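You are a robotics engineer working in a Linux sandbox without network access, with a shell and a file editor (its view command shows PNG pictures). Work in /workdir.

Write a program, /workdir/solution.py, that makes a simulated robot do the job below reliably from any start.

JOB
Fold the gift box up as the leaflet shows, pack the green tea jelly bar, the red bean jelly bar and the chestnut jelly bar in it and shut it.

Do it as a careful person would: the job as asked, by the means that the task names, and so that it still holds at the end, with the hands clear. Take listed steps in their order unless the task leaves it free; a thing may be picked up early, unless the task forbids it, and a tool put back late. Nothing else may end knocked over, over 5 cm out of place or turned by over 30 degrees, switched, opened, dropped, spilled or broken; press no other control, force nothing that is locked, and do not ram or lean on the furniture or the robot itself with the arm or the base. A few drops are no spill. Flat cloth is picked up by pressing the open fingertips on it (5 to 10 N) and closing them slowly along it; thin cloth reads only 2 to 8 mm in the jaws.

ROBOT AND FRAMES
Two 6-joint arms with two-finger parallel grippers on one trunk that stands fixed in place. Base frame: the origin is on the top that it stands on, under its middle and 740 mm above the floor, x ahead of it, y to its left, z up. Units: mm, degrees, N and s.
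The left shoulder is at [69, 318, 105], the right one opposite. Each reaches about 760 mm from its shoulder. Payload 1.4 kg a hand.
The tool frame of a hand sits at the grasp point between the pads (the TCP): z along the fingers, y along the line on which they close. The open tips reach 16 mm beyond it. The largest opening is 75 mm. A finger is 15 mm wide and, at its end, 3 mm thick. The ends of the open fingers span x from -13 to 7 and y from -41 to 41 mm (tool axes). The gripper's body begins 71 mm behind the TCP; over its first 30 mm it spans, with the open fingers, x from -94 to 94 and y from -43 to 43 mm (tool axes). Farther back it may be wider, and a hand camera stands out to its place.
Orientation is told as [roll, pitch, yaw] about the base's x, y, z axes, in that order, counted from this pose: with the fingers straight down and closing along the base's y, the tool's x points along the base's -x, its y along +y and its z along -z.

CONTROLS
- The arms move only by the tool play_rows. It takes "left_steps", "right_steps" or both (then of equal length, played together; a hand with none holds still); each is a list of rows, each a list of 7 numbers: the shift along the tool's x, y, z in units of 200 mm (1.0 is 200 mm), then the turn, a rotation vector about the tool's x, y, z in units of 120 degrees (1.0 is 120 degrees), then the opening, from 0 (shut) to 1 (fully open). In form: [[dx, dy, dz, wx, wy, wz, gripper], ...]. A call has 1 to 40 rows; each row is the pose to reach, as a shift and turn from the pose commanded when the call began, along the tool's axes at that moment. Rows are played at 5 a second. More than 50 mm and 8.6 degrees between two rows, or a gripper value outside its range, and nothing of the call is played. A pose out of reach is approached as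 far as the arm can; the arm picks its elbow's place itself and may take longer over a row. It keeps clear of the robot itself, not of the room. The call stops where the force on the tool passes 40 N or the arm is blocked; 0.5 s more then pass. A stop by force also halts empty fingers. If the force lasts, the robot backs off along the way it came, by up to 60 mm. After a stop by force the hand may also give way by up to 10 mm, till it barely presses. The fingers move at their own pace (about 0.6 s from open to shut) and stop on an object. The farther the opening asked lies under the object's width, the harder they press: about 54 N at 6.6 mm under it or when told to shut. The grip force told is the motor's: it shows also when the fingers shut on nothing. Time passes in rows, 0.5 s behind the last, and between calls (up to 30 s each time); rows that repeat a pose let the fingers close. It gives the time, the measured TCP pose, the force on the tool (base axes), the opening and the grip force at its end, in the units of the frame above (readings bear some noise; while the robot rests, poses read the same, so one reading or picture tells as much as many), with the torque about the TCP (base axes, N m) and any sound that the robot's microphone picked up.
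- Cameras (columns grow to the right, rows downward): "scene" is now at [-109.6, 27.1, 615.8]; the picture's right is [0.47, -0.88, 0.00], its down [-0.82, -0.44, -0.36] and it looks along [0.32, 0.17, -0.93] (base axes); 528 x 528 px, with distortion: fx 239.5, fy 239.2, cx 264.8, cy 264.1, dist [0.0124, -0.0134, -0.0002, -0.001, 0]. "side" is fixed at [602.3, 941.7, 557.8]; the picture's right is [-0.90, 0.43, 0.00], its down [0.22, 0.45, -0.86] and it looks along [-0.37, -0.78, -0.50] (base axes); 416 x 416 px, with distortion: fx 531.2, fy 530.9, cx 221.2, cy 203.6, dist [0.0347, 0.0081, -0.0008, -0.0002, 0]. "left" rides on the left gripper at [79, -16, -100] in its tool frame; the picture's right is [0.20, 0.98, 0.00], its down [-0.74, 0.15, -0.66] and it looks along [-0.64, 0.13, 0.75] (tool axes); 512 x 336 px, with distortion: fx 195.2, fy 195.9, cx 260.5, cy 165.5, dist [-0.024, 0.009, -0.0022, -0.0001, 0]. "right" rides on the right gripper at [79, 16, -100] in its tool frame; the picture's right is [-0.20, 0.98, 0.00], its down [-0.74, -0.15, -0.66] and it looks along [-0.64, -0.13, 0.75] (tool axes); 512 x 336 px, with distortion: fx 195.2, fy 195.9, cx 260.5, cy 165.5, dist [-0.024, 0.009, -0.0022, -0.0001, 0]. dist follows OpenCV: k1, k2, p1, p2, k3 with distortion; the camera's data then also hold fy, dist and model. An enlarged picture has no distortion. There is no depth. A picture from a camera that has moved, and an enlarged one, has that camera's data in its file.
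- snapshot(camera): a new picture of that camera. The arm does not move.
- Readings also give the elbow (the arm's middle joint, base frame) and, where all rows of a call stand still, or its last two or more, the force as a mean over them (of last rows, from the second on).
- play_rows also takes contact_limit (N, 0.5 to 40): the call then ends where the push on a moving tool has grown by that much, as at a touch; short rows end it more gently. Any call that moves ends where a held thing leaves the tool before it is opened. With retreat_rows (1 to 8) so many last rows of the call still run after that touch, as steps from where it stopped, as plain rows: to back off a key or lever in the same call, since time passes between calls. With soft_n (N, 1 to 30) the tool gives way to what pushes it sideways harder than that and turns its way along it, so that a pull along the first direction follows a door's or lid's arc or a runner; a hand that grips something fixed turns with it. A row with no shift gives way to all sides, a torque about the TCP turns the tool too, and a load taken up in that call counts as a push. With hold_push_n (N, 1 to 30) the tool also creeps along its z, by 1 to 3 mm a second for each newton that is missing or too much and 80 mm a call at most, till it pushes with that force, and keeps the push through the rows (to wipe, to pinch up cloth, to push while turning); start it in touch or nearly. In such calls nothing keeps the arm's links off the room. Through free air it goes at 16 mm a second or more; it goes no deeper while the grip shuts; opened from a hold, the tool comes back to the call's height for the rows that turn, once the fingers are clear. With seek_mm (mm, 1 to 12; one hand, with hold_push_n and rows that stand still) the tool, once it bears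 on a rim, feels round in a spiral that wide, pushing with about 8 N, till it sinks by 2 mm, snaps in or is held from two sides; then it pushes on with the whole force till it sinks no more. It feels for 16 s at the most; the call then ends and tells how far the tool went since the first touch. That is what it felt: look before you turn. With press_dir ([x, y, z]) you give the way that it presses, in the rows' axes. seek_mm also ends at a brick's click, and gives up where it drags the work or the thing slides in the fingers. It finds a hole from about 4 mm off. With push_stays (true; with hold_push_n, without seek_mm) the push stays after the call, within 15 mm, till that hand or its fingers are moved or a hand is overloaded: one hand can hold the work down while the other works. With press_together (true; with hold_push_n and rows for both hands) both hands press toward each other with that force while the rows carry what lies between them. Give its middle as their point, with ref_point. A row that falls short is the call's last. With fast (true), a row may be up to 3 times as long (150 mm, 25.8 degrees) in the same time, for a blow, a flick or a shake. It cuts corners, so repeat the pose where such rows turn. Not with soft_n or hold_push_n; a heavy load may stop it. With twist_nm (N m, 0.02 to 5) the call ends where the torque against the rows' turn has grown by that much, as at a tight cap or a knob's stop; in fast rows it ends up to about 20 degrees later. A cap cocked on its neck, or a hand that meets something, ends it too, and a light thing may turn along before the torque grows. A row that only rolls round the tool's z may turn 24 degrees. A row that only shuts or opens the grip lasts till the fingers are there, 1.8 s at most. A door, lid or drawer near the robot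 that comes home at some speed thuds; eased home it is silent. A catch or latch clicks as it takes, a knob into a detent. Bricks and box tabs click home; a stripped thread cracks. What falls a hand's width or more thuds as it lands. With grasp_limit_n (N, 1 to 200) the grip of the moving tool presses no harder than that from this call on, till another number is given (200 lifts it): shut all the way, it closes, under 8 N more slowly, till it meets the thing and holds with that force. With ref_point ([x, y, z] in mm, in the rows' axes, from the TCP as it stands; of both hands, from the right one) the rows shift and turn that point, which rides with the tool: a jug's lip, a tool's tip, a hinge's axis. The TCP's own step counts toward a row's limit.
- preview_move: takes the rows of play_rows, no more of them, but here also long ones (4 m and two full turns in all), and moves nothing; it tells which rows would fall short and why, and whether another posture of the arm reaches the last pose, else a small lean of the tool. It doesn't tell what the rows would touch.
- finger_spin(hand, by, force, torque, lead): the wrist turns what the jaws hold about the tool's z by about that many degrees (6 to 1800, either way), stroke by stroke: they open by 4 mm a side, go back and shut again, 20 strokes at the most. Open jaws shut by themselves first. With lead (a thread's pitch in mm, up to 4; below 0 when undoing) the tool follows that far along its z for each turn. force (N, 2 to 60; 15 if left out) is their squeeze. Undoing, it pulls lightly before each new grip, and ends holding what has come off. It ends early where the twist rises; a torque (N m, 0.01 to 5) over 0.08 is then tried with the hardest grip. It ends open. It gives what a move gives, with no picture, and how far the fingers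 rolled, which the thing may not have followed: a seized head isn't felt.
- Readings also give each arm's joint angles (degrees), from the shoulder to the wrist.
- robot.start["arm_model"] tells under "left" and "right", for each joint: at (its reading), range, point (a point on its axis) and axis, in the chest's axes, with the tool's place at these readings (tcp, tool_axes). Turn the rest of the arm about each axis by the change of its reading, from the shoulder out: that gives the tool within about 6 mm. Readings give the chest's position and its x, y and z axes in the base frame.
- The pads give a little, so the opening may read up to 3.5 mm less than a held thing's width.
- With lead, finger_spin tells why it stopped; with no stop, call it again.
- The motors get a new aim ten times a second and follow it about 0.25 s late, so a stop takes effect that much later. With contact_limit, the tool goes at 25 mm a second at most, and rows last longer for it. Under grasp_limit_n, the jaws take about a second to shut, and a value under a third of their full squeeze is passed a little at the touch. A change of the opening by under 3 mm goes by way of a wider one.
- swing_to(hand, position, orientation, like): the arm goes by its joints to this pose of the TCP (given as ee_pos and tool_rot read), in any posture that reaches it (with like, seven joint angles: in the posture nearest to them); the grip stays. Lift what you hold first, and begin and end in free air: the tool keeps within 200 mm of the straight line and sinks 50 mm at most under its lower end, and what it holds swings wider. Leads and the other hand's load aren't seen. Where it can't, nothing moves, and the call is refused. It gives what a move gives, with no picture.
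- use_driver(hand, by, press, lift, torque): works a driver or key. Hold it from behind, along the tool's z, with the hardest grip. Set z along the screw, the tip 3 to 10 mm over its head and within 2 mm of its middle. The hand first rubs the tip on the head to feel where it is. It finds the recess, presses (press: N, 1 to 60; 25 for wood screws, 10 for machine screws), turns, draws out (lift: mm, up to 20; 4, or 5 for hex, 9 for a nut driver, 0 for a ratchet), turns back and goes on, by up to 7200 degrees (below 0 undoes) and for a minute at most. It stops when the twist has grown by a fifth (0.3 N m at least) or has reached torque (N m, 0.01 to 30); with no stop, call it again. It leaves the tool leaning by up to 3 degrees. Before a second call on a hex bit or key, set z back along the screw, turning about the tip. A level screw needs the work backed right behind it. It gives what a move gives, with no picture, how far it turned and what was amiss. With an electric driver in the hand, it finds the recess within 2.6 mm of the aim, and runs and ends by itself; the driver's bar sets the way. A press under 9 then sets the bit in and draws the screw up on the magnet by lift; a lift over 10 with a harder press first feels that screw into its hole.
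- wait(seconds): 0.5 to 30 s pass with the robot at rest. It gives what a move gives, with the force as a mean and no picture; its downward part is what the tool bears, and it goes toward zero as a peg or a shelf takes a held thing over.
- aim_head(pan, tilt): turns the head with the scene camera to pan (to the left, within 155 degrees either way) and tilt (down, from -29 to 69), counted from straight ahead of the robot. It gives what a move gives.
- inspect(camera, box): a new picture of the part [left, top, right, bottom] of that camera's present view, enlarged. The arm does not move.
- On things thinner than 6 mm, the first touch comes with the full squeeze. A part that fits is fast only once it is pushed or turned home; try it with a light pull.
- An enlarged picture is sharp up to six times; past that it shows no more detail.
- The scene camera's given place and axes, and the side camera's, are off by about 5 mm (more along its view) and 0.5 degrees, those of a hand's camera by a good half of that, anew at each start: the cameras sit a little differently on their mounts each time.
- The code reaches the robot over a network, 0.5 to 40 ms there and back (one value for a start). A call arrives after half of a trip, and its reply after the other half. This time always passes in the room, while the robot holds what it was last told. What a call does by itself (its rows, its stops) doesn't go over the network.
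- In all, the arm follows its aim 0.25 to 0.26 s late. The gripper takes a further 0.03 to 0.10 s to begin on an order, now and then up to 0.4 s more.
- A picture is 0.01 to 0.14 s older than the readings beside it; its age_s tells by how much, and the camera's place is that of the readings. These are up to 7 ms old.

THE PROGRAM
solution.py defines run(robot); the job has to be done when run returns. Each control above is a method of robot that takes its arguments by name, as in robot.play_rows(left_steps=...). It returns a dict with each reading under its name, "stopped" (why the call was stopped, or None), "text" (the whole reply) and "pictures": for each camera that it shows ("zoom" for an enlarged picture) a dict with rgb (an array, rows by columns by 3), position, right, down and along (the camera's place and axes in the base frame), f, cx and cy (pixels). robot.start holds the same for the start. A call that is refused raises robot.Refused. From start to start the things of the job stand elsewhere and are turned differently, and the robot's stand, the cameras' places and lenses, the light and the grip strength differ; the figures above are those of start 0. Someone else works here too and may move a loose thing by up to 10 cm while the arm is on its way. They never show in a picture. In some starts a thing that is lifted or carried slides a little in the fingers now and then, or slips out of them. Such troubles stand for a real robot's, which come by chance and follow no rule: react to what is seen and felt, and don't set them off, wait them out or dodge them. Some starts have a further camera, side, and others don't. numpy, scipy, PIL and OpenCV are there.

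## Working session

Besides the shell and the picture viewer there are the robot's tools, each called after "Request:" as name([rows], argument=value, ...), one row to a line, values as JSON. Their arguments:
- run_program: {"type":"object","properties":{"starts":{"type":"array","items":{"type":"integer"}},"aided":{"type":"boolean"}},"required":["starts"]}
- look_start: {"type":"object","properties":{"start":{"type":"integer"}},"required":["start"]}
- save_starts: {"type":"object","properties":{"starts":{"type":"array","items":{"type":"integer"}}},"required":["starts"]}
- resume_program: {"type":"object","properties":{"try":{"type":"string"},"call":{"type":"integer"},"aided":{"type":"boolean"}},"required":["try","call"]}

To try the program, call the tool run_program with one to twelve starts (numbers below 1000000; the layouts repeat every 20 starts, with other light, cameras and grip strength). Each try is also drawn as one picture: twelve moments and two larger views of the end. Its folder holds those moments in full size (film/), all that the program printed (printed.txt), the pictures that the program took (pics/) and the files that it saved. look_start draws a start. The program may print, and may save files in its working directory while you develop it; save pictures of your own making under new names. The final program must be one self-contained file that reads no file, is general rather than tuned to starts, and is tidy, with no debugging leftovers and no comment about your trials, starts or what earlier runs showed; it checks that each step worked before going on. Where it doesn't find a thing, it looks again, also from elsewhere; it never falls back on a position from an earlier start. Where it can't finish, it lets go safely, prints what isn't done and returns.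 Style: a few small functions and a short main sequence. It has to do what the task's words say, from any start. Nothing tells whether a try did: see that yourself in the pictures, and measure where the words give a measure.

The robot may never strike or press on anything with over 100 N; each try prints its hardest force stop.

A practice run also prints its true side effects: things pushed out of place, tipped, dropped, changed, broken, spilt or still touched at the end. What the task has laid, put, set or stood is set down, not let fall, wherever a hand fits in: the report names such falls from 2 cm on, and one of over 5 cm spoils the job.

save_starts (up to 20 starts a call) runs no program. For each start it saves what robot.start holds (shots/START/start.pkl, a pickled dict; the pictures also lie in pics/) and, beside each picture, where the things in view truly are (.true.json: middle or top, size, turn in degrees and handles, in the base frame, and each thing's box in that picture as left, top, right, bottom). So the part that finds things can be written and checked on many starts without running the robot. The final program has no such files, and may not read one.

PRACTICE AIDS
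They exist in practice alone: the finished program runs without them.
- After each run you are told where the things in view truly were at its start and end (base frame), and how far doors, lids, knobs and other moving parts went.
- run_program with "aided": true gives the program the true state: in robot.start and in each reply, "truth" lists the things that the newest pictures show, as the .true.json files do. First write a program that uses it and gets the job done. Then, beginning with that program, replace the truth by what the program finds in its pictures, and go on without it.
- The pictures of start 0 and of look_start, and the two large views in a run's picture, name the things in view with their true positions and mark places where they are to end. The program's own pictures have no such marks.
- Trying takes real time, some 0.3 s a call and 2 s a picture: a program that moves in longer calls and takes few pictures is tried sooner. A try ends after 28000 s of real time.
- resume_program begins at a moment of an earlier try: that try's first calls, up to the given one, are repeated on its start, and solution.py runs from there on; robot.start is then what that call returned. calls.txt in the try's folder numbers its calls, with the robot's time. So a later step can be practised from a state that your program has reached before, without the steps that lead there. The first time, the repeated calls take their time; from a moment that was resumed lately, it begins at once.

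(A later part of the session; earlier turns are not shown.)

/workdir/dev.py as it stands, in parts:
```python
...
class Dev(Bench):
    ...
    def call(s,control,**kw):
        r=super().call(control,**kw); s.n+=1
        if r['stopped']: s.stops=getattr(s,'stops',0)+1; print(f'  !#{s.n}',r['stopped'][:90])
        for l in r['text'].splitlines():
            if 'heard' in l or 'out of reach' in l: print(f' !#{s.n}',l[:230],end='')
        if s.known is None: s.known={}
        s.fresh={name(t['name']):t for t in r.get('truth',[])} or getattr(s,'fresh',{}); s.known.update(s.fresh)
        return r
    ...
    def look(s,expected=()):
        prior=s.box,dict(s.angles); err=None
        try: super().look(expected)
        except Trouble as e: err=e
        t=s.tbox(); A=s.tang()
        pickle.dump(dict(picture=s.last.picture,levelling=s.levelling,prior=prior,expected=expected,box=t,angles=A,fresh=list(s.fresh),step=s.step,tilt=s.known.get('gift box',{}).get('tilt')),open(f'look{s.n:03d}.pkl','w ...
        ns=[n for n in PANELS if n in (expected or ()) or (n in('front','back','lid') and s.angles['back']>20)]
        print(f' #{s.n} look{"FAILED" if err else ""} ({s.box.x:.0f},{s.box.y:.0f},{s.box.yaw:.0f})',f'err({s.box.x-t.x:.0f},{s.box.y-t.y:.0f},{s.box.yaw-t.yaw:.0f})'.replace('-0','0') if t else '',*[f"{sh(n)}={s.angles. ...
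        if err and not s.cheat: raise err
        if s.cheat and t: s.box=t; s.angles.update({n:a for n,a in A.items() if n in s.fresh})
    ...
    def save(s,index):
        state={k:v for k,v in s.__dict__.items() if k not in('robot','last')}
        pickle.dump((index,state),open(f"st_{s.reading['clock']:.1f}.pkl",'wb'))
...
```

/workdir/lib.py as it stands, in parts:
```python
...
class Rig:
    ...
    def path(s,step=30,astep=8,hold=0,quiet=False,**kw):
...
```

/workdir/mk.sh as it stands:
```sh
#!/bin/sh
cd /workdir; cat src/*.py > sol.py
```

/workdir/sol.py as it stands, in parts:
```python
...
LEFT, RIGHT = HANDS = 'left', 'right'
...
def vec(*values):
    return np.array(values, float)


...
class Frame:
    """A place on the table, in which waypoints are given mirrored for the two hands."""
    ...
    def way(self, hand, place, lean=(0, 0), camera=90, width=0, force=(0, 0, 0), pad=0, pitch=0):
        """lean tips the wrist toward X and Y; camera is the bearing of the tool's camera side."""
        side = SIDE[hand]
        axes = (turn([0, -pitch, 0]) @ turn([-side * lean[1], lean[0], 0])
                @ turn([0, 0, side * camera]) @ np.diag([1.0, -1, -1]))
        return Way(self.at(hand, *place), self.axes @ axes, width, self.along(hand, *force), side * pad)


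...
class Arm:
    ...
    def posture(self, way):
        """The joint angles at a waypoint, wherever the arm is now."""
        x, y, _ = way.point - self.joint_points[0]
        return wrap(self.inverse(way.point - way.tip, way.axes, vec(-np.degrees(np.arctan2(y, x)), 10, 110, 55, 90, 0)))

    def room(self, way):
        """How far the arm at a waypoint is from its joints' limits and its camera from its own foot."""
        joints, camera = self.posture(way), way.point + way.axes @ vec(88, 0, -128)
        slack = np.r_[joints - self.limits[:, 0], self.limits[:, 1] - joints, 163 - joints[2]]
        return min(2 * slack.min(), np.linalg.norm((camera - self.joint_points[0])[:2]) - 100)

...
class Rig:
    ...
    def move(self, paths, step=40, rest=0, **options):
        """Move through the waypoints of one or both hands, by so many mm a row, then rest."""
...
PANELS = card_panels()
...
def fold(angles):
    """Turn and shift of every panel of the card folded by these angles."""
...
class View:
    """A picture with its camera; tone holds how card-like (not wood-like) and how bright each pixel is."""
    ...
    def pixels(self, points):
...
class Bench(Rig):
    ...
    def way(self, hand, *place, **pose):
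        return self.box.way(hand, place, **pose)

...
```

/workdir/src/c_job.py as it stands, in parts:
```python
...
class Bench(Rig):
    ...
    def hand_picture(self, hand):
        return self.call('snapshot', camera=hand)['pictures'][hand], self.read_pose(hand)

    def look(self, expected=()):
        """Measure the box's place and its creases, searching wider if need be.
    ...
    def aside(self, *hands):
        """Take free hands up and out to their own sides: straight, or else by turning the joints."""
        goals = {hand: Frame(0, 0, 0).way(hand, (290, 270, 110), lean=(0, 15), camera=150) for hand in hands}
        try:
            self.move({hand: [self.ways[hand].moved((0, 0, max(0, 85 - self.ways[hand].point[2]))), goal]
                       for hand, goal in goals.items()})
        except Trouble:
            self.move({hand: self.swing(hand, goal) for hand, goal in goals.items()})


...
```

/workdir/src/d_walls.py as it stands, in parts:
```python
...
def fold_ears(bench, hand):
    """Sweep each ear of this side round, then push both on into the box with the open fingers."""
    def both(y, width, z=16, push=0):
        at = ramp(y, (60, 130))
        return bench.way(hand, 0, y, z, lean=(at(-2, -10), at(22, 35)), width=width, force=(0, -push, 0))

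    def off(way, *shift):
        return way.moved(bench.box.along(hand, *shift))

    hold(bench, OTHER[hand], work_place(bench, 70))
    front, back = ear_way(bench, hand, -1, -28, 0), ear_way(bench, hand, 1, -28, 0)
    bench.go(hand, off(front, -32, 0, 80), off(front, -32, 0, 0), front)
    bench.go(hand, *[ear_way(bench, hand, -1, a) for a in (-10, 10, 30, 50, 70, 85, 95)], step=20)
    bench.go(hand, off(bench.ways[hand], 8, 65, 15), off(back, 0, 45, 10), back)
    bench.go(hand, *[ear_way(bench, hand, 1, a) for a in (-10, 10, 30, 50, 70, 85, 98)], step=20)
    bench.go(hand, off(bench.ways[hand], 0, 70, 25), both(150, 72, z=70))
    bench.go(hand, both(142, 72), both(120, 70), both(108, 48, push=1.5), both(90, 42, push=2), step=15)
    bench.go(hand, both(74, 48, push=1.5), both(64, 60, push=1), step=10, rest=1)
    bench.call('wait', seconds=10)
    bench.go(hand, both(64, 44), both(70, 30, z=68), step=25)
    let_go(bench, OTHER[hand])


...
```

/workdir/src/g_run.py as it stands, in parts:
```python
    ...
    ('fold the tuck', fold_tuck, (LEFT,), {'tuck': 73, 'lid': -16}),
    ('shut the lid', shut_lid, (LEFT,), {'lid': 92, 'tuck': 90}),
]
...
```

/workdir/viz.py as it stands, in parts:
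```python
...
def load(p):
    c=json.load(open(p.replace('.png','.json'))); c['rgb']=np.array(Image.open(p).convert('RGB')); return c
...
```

```bash
cd /workdir; cat t32.py; cat viz.py; ls runs/073_start48 | head -80 | tr '\n' ' '
```

```text
"""replay looks: python3 t32.py glob"""
import pickle,glob,sys,time,numpy as np
from sol import *
import dev
for f in sorted(glob.glob(f'runs/{sys.argv[1]}')):
    d=pickle.load(open(f,'rb'))
    if len(sys.argv)>2 and sys.argv[2] not in d['step']: continue
    b=Bench.__new__(Bench); b.box,b.angles=d['prior']; b.zoom=lambda *a: View(d['picture']).correct(*d['levelling']); t=d['box']; A=d['angles']
    q=[]; r=CardFit.refine
    def rf(s): r(s); q.append(round(float(s.quality),2)); return s
    CardFit.refine=rf; e=d['expected'] or (); t0=time.time()
    try: b.look(e)
    except Trouble: print('FAILED',end=' ')
    CardFit.refine=r
    print(f[5:-4],d['step'][:10],q,f"({b.box.x-t.x:.0f},{b.box.y-t.y:.0f},{wrap(b.box.yaw-t.yaw):.0f})",*[f"{dev.sh(n)}{b.angles[n]:.0f}"+(f"/{A[n]:.0f}" if n in d['fresh'] else '') for n in dict.fromkeys(['front','back','lid',*e])],f'{time.time()-t0:.1f}s')
import numpy as np, json, cv2, sys, glob
from PIL import Image
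def load(p):
    c=json.load(open(p.replace('.png','.json'))); c['rgb']=np.array(Image.open(p).convert('RGB')); return c
def project(c,P):
    P=np.asarray(P,float)-np.array(c['position'])
    x=P@np.array(c['right']); y=P@np.array(c['down']); z=P@np.array(c['along'])
    x=x/z;y=y/z
    if 'dist' in c:
        k1,k2,p1,p2,k3=c['dist']; r=x*x+y*y; k=1+k1*r+k2*r*r+k3*r**3
        x,y=x*k+2*p1*x*y+p2*(r+2*x*x),y*k+p1*(r+2*y*y)+2*p2*x*y
    return np.stack([c['f']*x+c['cx'],c.get('fy',c['f'])*y+c['cy']],-1)
def tile(paths,out,cols=3,h=528):
    ims=[np.array(Image.open(p).convert('RGB')) if isinstance(p,str) else p for p in paths]
    ims=[cv2.resize(i,(int(i.shape[1]*h/i.shape[0]),h),interpolation=cv2.INTER_AREA if i.shape[0]>h else cv2.INTER_CUBIC) for i in ims]
    for i,p in zip(ims,paths):
        if isinstance(p,str): cv2.putText(i,p.split('/')[-1][:-4],(4,16),0,0.5,(255,255,0),1)
    rows=[np.hstack(ims[i:i+cols]) for i in range(0,len(ims),cols)]
    W=max(r.shape[1] for r in rows)
    Image.fromarray(np.vstack([np.pad(r,((0,0),(0,W-r.shape[1]),(0,0))) for r in rows])).save(out)
if __name__=='__main__':
    d=sorted(glob.glob('runs/*'))[-1] if sys.argv[1]=='last' else glob.glob('runs/'+sys.argv[1]+'*')[0]
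    cols=int(sys.argv[2]); h=int(sys.argv[3])
    ps=[p for p in sorted(glob.glob(d+'/pics/*.png')) if '/000_' not in p]
    if len(sys.argv)>4: ps=eval('ps['+sys.argv[4]+']')
    print(d,len(ps)); tile(ps,'tmp/a.png',cols,h)
def overlay(c,polys,k=2,col=(255,0,255)):
    im=cv2.resize(c['rgb'],None,fx=k,fy=k,interpolation=cv2.INTER_CUBIC)
    for P in polys:
        Q=np.vstack([np.linspace(P[i],P[(i+1)%len(P)],6) for i in range(len(P))])
        if (((Q-c['position'])@np.array(c['along']))<10).any(): continue
        cv2.polylines(im,[np.int32((project(c,Q)*k+(k-1)/2)*16)],True,col,1,cv2.LINE_AA,4)
    return im
bar182.pkl bar184.pkl bar186.pkl bar188.pkl bar190.pkl bar200.pkl bar211.pkl bar215.pkl bar217.pkl bar229.pkl bar233.pkl bar235.pkl bar237.pkl bar239.pkl bar242.pkl bar244.pkl bar256.pkl cal0.pkl cal1.pkl calls.txt film film.png look044.pkl look046.pkl look053.pkl look060.pkl look071.pkl look080.pkl look086.pkl look088.pkl look099.pkl look116.pkl look132.pkl look156.pkl look180.pkl look213.pkl look231.pkl look258.pkl look271.pkl look283.pkl look297.pkl look310.pkl look326.pkl pics printed.txt sol_used.py solution.py st_1.4.pkl st_123.4.pkl st_162.8.pkl st_202.3.pkl st_248.2.pkl st_297.0.pkl st_350.4.pkl st_399.3.pkl st_465.2.pkl st_497.2.pkl st_551.5.pkl st_577.5.pkl st_606.7.pkl st_65.7.pkl st_676.2.pkl 
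```

```bash
cd /workdir; cat > t40.py <<'E'
import sys,pickle,numpy as np,cv2
from PIL import Image
fs=sys.argv[2:]; cols=int(sys.argv[1]); ims=[]
for f in fs:
    r,n=f.split(':'); d=pickle.load(open(f'runs/{r}/look{int(n):03d}.pkl','rb')); im=d['picture']['rgb']; h=im.shape[0]
    im=im[int(h*.12):int(h*.8),int(h*.15):int(h*.85)]
    im=cv2.resize(im,(480,466),interpolation=cv2.INTER_AREA); cv2.putText(im,f,(5,20),0,.6,(255,0,0),2); ims.append(im)
while len(ims)%cols: ims.append(ims[0]*0)
Image.fromarray(np.vstack([np.hstack(ims[i:i+cols]) for i in range(0,len(ims),cols)])).save('tmp/a.png')
E
python3 t40.py 3 073_start48:132 073_start50:132 073_start48:297 073_start50:325 073_start41:277 073_start44:287
```

```text
(no output)
```

View /workdir/tmp/a.png

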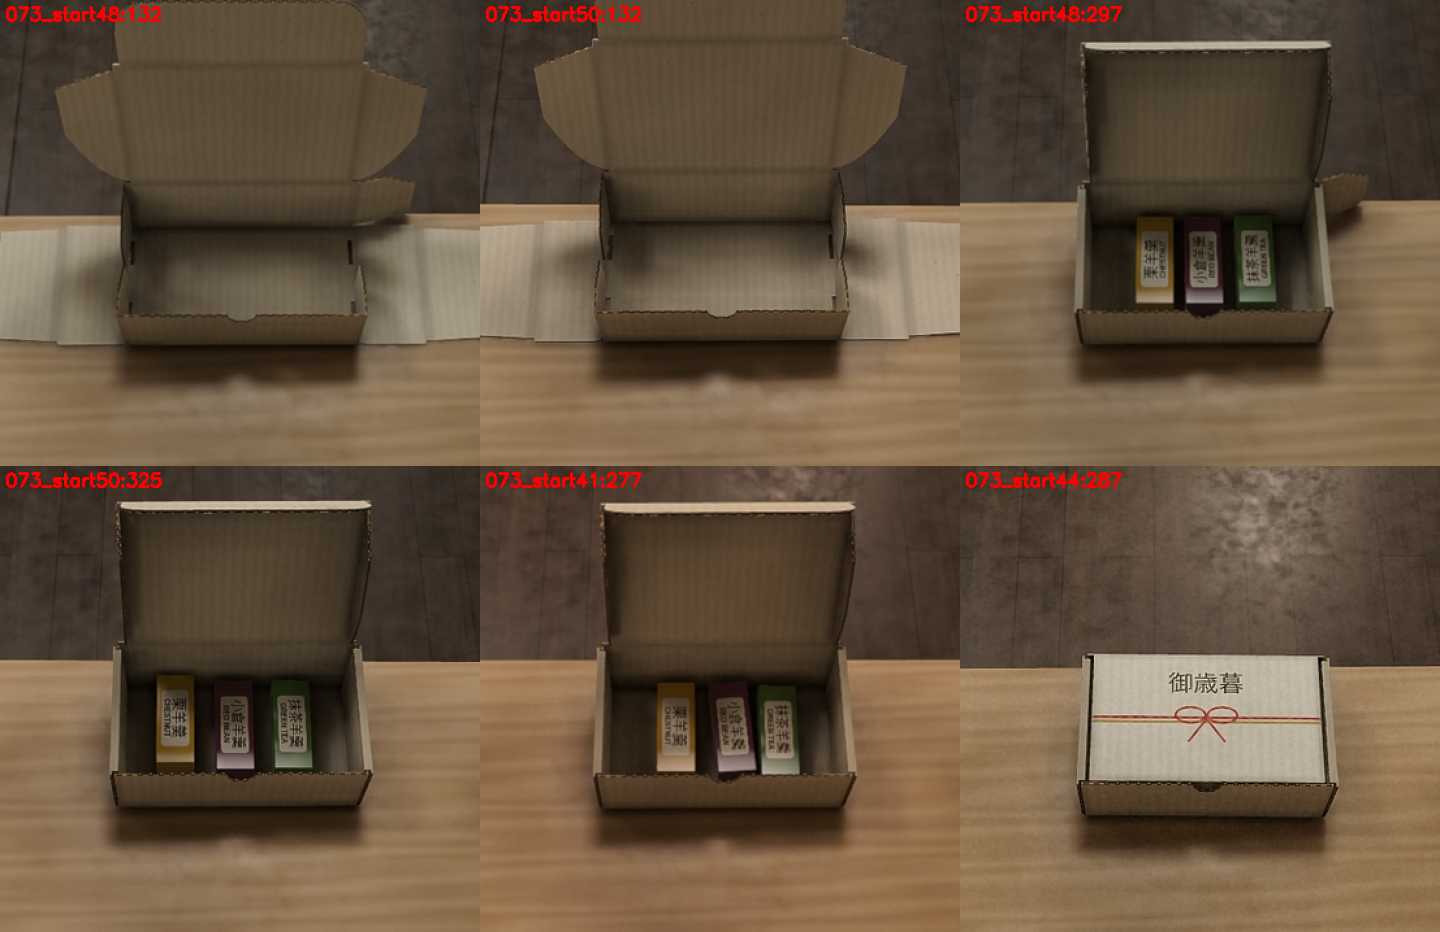

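```bash
cd /workdir; python3 - <<'E'
import pickle,glob
import sys; sys.path.insert(0,'.')
import sol
for r in sorted(glob.glob('runs/073_*')):
    for f in sorted(glob.glob(r+'/look*.pkl')):
        d=pickle.load(open(f,'rb'))
        if d['step'] in('fold_back_wall','fold_ears'): print(f[9:-4],d['step'],{k:round(v) for k,v in d['angles'].items() if k in d['fresh'] and ('ear' in k or k=='back')})
E
python3 t40.py 3 073_start48:99 073_start48:116 073_start46:116; sed -n 117,132p runs/073_start48/calls.txt | cut -c1-150; ls runs/073_start48/film
```

```text
start41/look092 fold_back_wall {'left front ear': -1, 'right back ear': -9, 'left back ear': -9}
start41/look109 fold_ears {'right front ear': -1, 'right back ear': -9, 'left back ear': 90}
start41/look125 fold_ears {'left front ear': 90, 'right back ear': 85, 'left back ear': 90}
start42/look098 fold_back_wall {'left front ear': 0, 'left back ear': -10, 'right back ear': -10}
start42/look115 fold_ears {'right front ear': 0, 'left back ear': 90, 'right back ear': -10}
start42/look131 fold_ears {'left front ear': 88, 'left back ear': 90, 'right back ear': 87}
start44/look091 fold_back_wall {'left front ear': -1, 'right back ear': -8, 'left back ear': -8}
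start44/look108 fold_ears {'right front ear': -1, 'right back ear': -8, 'left back ear': 89}
start44/look124 fold_ears {'left front ear': 90, 'right back ear': 87, 'left back ear': 88}
start46/look099 fold_back_wall {'right back ear': -11, 'left front ear': -1, 'left back ear': -11}
start46/look116 fold_ears {'right front ear': -1, 'right back ear': -11, 'left back ear': 88}
start46/look132 fold_ears {'right back ear': 88, 'left front ear': 91, 'left back ear': 88}
start48/look099 fold_back_wall {'left front ear': 0, 'right back ear': -12, 'left back ear': -12}
start48/look116 fold_ears {'right front ear': 0, 'right back ear': -12, 'left back ear': 89}
start48/look132 fold_ears {'left front ear': 91, 'right back ear': -17, 'left back ear': 89}
start50/look099 fold_back_wall {'left front ear': 0, 'right back ear': -10, 'left back ear': -10}
start50/look116 fold_ears {'right back ear': -10, 'left back ear': 90, 'right front ear': 0}
start50/look132 fold_ears {'left front ear': 89, 'right back ear': 87, 'left back ear': 90}
start50/look148 fold_ears {'right back ear': 87, 'left back ear': 90, 'right front ear': 92}
start50/look164 fold_ears {'right back ear': 87, 'left back ear': 90, 'right front ear': 92}
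start54/look100 fold_back_wall {'right back ear': -10, 'left front ear': 0, 'left back ear': -10}
start54/look117 fold_ears {'right front ear': 0, 'right back ear': -10, 'left back ear': 89}
start54/look133 fold_ears {'right back ear': 88, 'left front ear': 90, 'left back ear': 89}
117 260.1 s play_rows
118 261.6 s play_rows
119 263.0 s play_rows
120 265.8 s play_rows
121 267.8 s play_rows
122 269.7 s play_rows
123 271.7 s play_rows
124 275.5 s play_rows
125 278.0 s play_rows
126 279.6 s play_rows
127 290.1 s wait
128 291.5 s play_rows
129 293.4 s play_rows
130 294.4 s play_rows
131 297.0 s play_rows
132 297.0 s inspect
00_0s.png
01_21s.png
02_50s.png
03_82s.png
04_123s.png
05_163s.png
06_223s.png
07_290s.png
08_364s.png
09_482s.png
10_601s.png
11_734s.png
```

View /workdir/tmp/a.png

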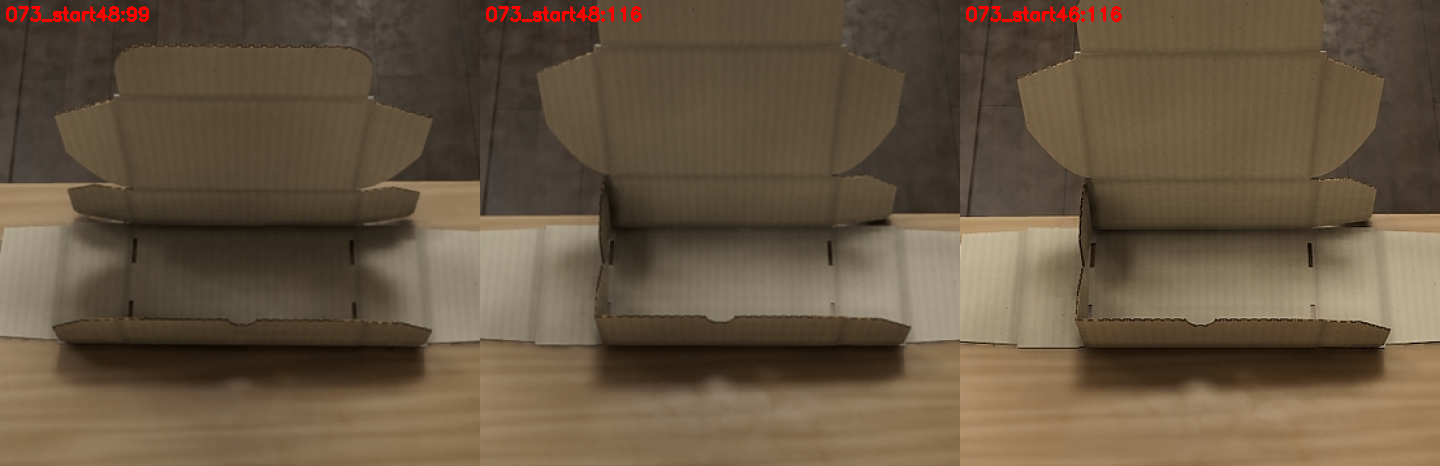

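```bash
cd /workdir; cat > t41.py <<'E'
import sys,pickle,numpy as np,cv2,glob
from PIL import Image
from sol import *
import dev
idx,st=pickle.load(open(sorted(glob.glob('runs/073_start46/st_*.pkl'))[-1],'rb'))
d=pickle.load(open('runs/073_start46/bar177.pkl','rb')); pic=d['picture']
ims=[]
for place,lean,cam in eval(sys.argv[1]):
  for box,ang in ((Frame(276,0,0),dict(front=86,back=76,**{'left front ear':90,'left back ear':-15})),(Frame(265,-40,0),dict(front=90,back=86,lid=-18,tuck=73,**{f'{h} {n}':90 for h in HANDS for n in('front ear','back ear','side','rim','lining','wing')}))):
    w=Frame(0,0,0).way(LEFT,place,lean=lean,camera=cam); tcp=w.point-w.tip
    p=dict(pic,position=tcp+w.axes@vec(79,-16,-100),right=w.axes@vec(.2,.98,0),down=w.axes@vec(-.74,.15,-.66),along=w.axes@vec(-.64,.13,.75))
    v=View(p); im=pic['rgb'].copy(); T,S=fold(ang)
    for (n,(_,_,_,o)),t,s in zip(PANELS.items(),T,S):
        P=(np.c_[np.array(o,float),np.ones(len(o))]@t.T+s)@box.axes.T+box.origin
        cv2.polylines(im,[np.int32(v.pixels(P))],True,(255,0,255),1)
    ims.append(im)
  print(place,lean,cam,p['position'].round(),st['arms'][LEFT].posture(w).round(),st['arms'][LEFT].room(w))
Image.fromarray(np.vstack([np.hstack(ims[i:i+2]) for i in range(0,len(ims),2)])).save('tmp/a.png')
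E
python3 t41.py "[((290,235,90),(0,52),180),((275,235,90),(-8,52),180),((250,235,90),(-18,52),180)]"
```

```text
(290, 235, 90) (0, 52) 180 [208. 317. 174.] [-16.  11. 114.  75.  41. -25.] 26.991634172807267
(275, 235, 90) (-8, 52) 180 [179. 311. 163.] [-19.   2. 123.  68.  39. -25.] 16.35564705959844
(250, 235, 90) (-18, 52) 180 [139. 304. 147.] [-24. -11. 134.  64.  35. -28.] -24.841719344456152
```

View /workdir/tmp/a.png

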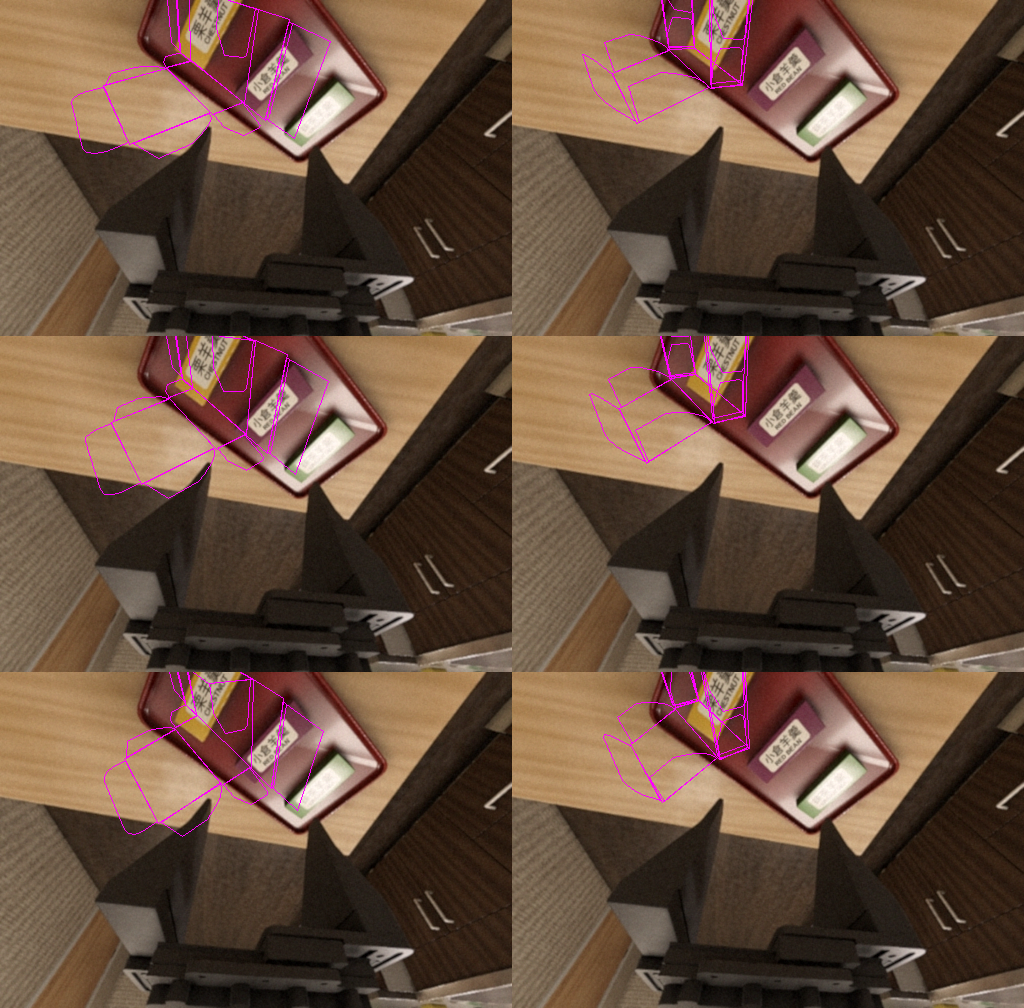

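```bash
cd /workdir; python3 t41.py "[((290,270,110),(0,15),150),((290,230,100),(0,25),150),((280,220,90),(10,28),165)]"
```

```text
(290, 270, 110) (0, 15) 150 [211. 326. 215.] [  1.  -2. 106.  75.  75. -29.] 25.436492302735473
(290, 230, 100) (0, 25) 150 [211. 304. 194.] [  2.  -2. 110.  70.  65. -27.] 35.414490197004625
(280, 220, 90) (10, 28) 165 [217. 283. 202.] [  1.   8. 107.  76.  62. -16.] 24.555935122558765
```

View /workdir/tmp/a.png

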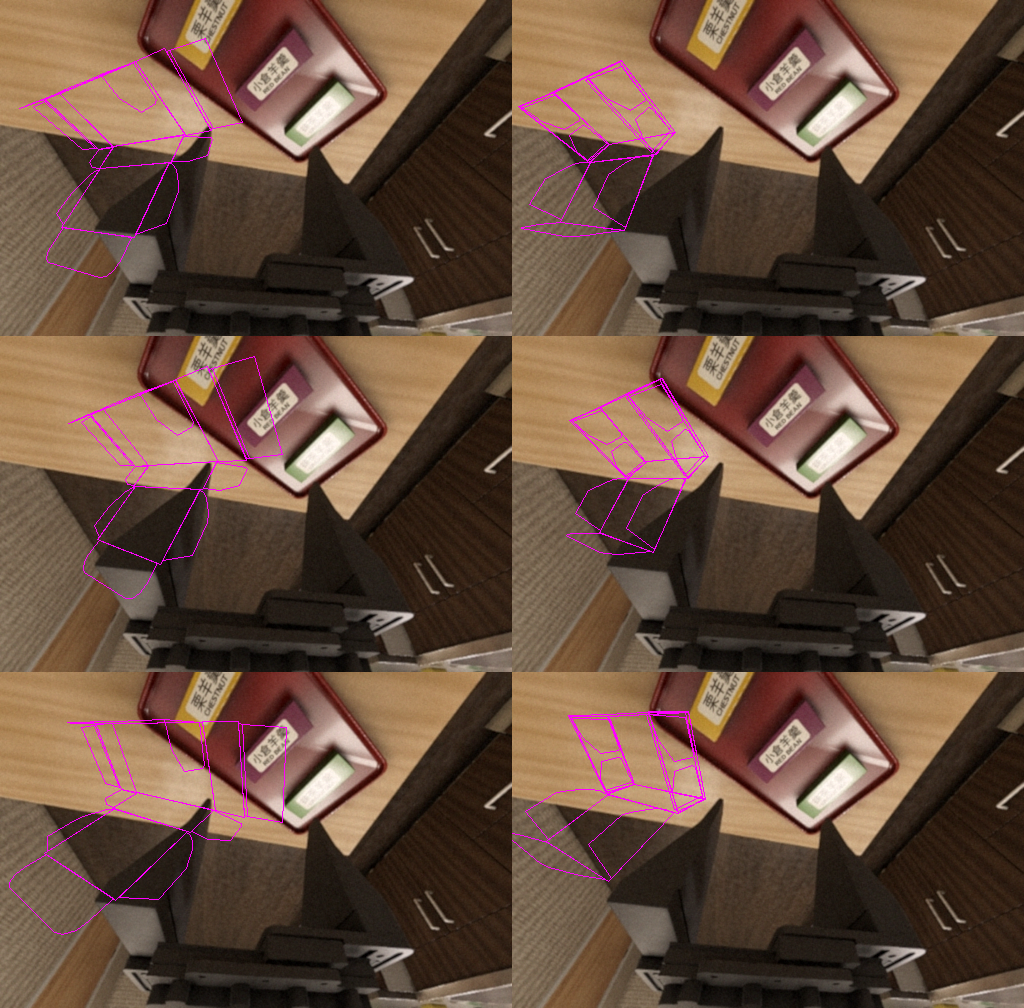

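```bash
cd /workdir; python3 - <<'E'
import re
def sub(f,a,b):
    s=open(f).read(); assert s.count(a)==1,(f,a,s.count(a)); open(f,'w').write(s.replace(a,b))
sub('src/d_walls.py',"off(back, 0, 45, 10), back)","off(back, 20, 45, 10), off(back, 16, 3, 0), back)")
sub('src/c_job.py',"(290, 270, 110), lean=(0, 15), camera=150)","(295, 245, 98), lean=(0, 24), camera=160)")
sub('src/g_run.py',"{'lid': 92, 'tuck': 90}","{'lid': 92}")
sub('dev.py',"""        prior=s.box,dict(s.angles); err=None
        try: super().look(expected)
        except Trouble as e: err=e
""","""        prior=s.box,dict(s.angles); err=None; hands={}; fresh={}
        if sys._getframe(1).f_code.co_name=='see_to' and s.step not in('pack',):
            s.move({h:[s.ways[h]] for h in HANDS},rest=1)
            for h in HANDS:
                p,pose=s.hand_picture(h); fresh.update(s.fresh)
                z=s.call('inspect',camera=h,box=[20,0,290,270] if h==LEFT else [222,0,492,270])['pictures']['zoom']; fresh.update(s.fresh)
                hands[h]=(s.arms[h],p,z,pose)
        try: super().look(expected)
        except Trouble as e: err=e
        s.fresh={**fresh,**s.fresh}
""")
sub('dev.py',"pickle.dump(dict(picture=s.last.picture,","pickle.dump(dict(hands=hands,picture=s.last.picture,")
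E
./mk.sh; cat dry2.py | head -50; timeout 500 python3 dry2.py 0 2>&1 | tail -30
```

```text
"""dry run of sol.STEPS: python3 dry2.py start..."""
import sys,os,io,contextlib,json,glob,inspect,pickle
import numpy as np, dry, sol
from sol import *
class Fake(dry.Fake):
    def play_rows(s,**kw):
        c0=dict(s.c); n=len(kw.get('left_steps') or kw['right_steps']); worst={}; prev={h:np.zeros(7) for h in HANDS}
        for i in range(n):
            for h in HANDS:
                if kw.get(h+'_steps'):
                    r=np.array(kw[h+'_steps'][i]); p,R=c0[h]; s.c[h]=(p+R@r[:3]*200,R@turn(r[3:6]*120)); s.w[h]=r[6]*75
                    if np.linalg.norm(r[:3]-prev[h][:3])*200>50 or np.linalg.norm(turn_of(turn(prev[h][3:6]*120).T@turn(r[3:6]*120)))>8.6 or not 0<=r[6]<=1: worst['JUMP']=(0,i+1)
                    prev[h]=r; s.q[h],e=s.K[h].ik(*s.c[h],s.q[h])
                    if e>1: worst[h+'IK']=(-round(e),i)
            for k,v in dry.margins(s.K,s.q).items():
                if v<worst.get(k,(6 if k[1:3]=='J4' else 12 if k[1]=='J' else 1,))[0]: worst[k]=(round(v),i+1)
        s.t+=n*.2+.5; s.n+=1
        if worst: print(' WARN',[f'{f.function}:{f.lineno}' for f in inspect.stack()[3:7] if f.function not in('go','move','<module>','main')][:3],n,'rows',worst)
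        return s.reply()
def main(start,first=0):
    T={t['name']:t for f in glob.glob(f'/workdir/shots/{start}/pics/*.true.json') for t in json.load(open(f))['things']}; t=T['gift box']
    def find(b):
        b.move({hand: [Frame(0, 0, 0).way(hand, (350, 330, 105), camera=180)] for hand in HANDS})
        b.box=Frame(*t['centre'][:2],t['yaw']+90); b.edge=290 if start==19 else 340; b.T=T
    sol.find_card=find; sol.fit_errors=lambda *a:8; Bench.look=lambda s,e=None: s.angles.update(e or {})
    def tray(b): b.tray=vec(*T['sweets tray']['centre'][:2],0)
    sol.find_tray=tray
    f=Fake([0,0,0],start=start); b=Bench(f)
    if os.path.exists('/workdir/dryhook.py'): exec(open('/workdir/dryhook.py').read(),dict(sol=sol,T=T,b=b,f=f,np=np))
    for st in sol.STEPS:
        try: sol.see_to(b,*st)
        except Trouble as e: print('TROUBLE',st[0],e)
        if '-t' in sys.argv: print(st[0],round(f.t))
    print('start',start,'sim s',round(f.t),'calls',f.n)
if __name__=='__main__':
    for s in sys.argv[1:]:
        if s.isdigit(): main(int(s))
start 0 sim s 483 calls 215
```

```bash
cd /workdir; cat > solution.py <<'E'
import sys; sys.path.insert(0,'/workdir')
import dev
def run(robot):
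    dev.run(robot,cheat=True)
E
```

```text
(no output)
```

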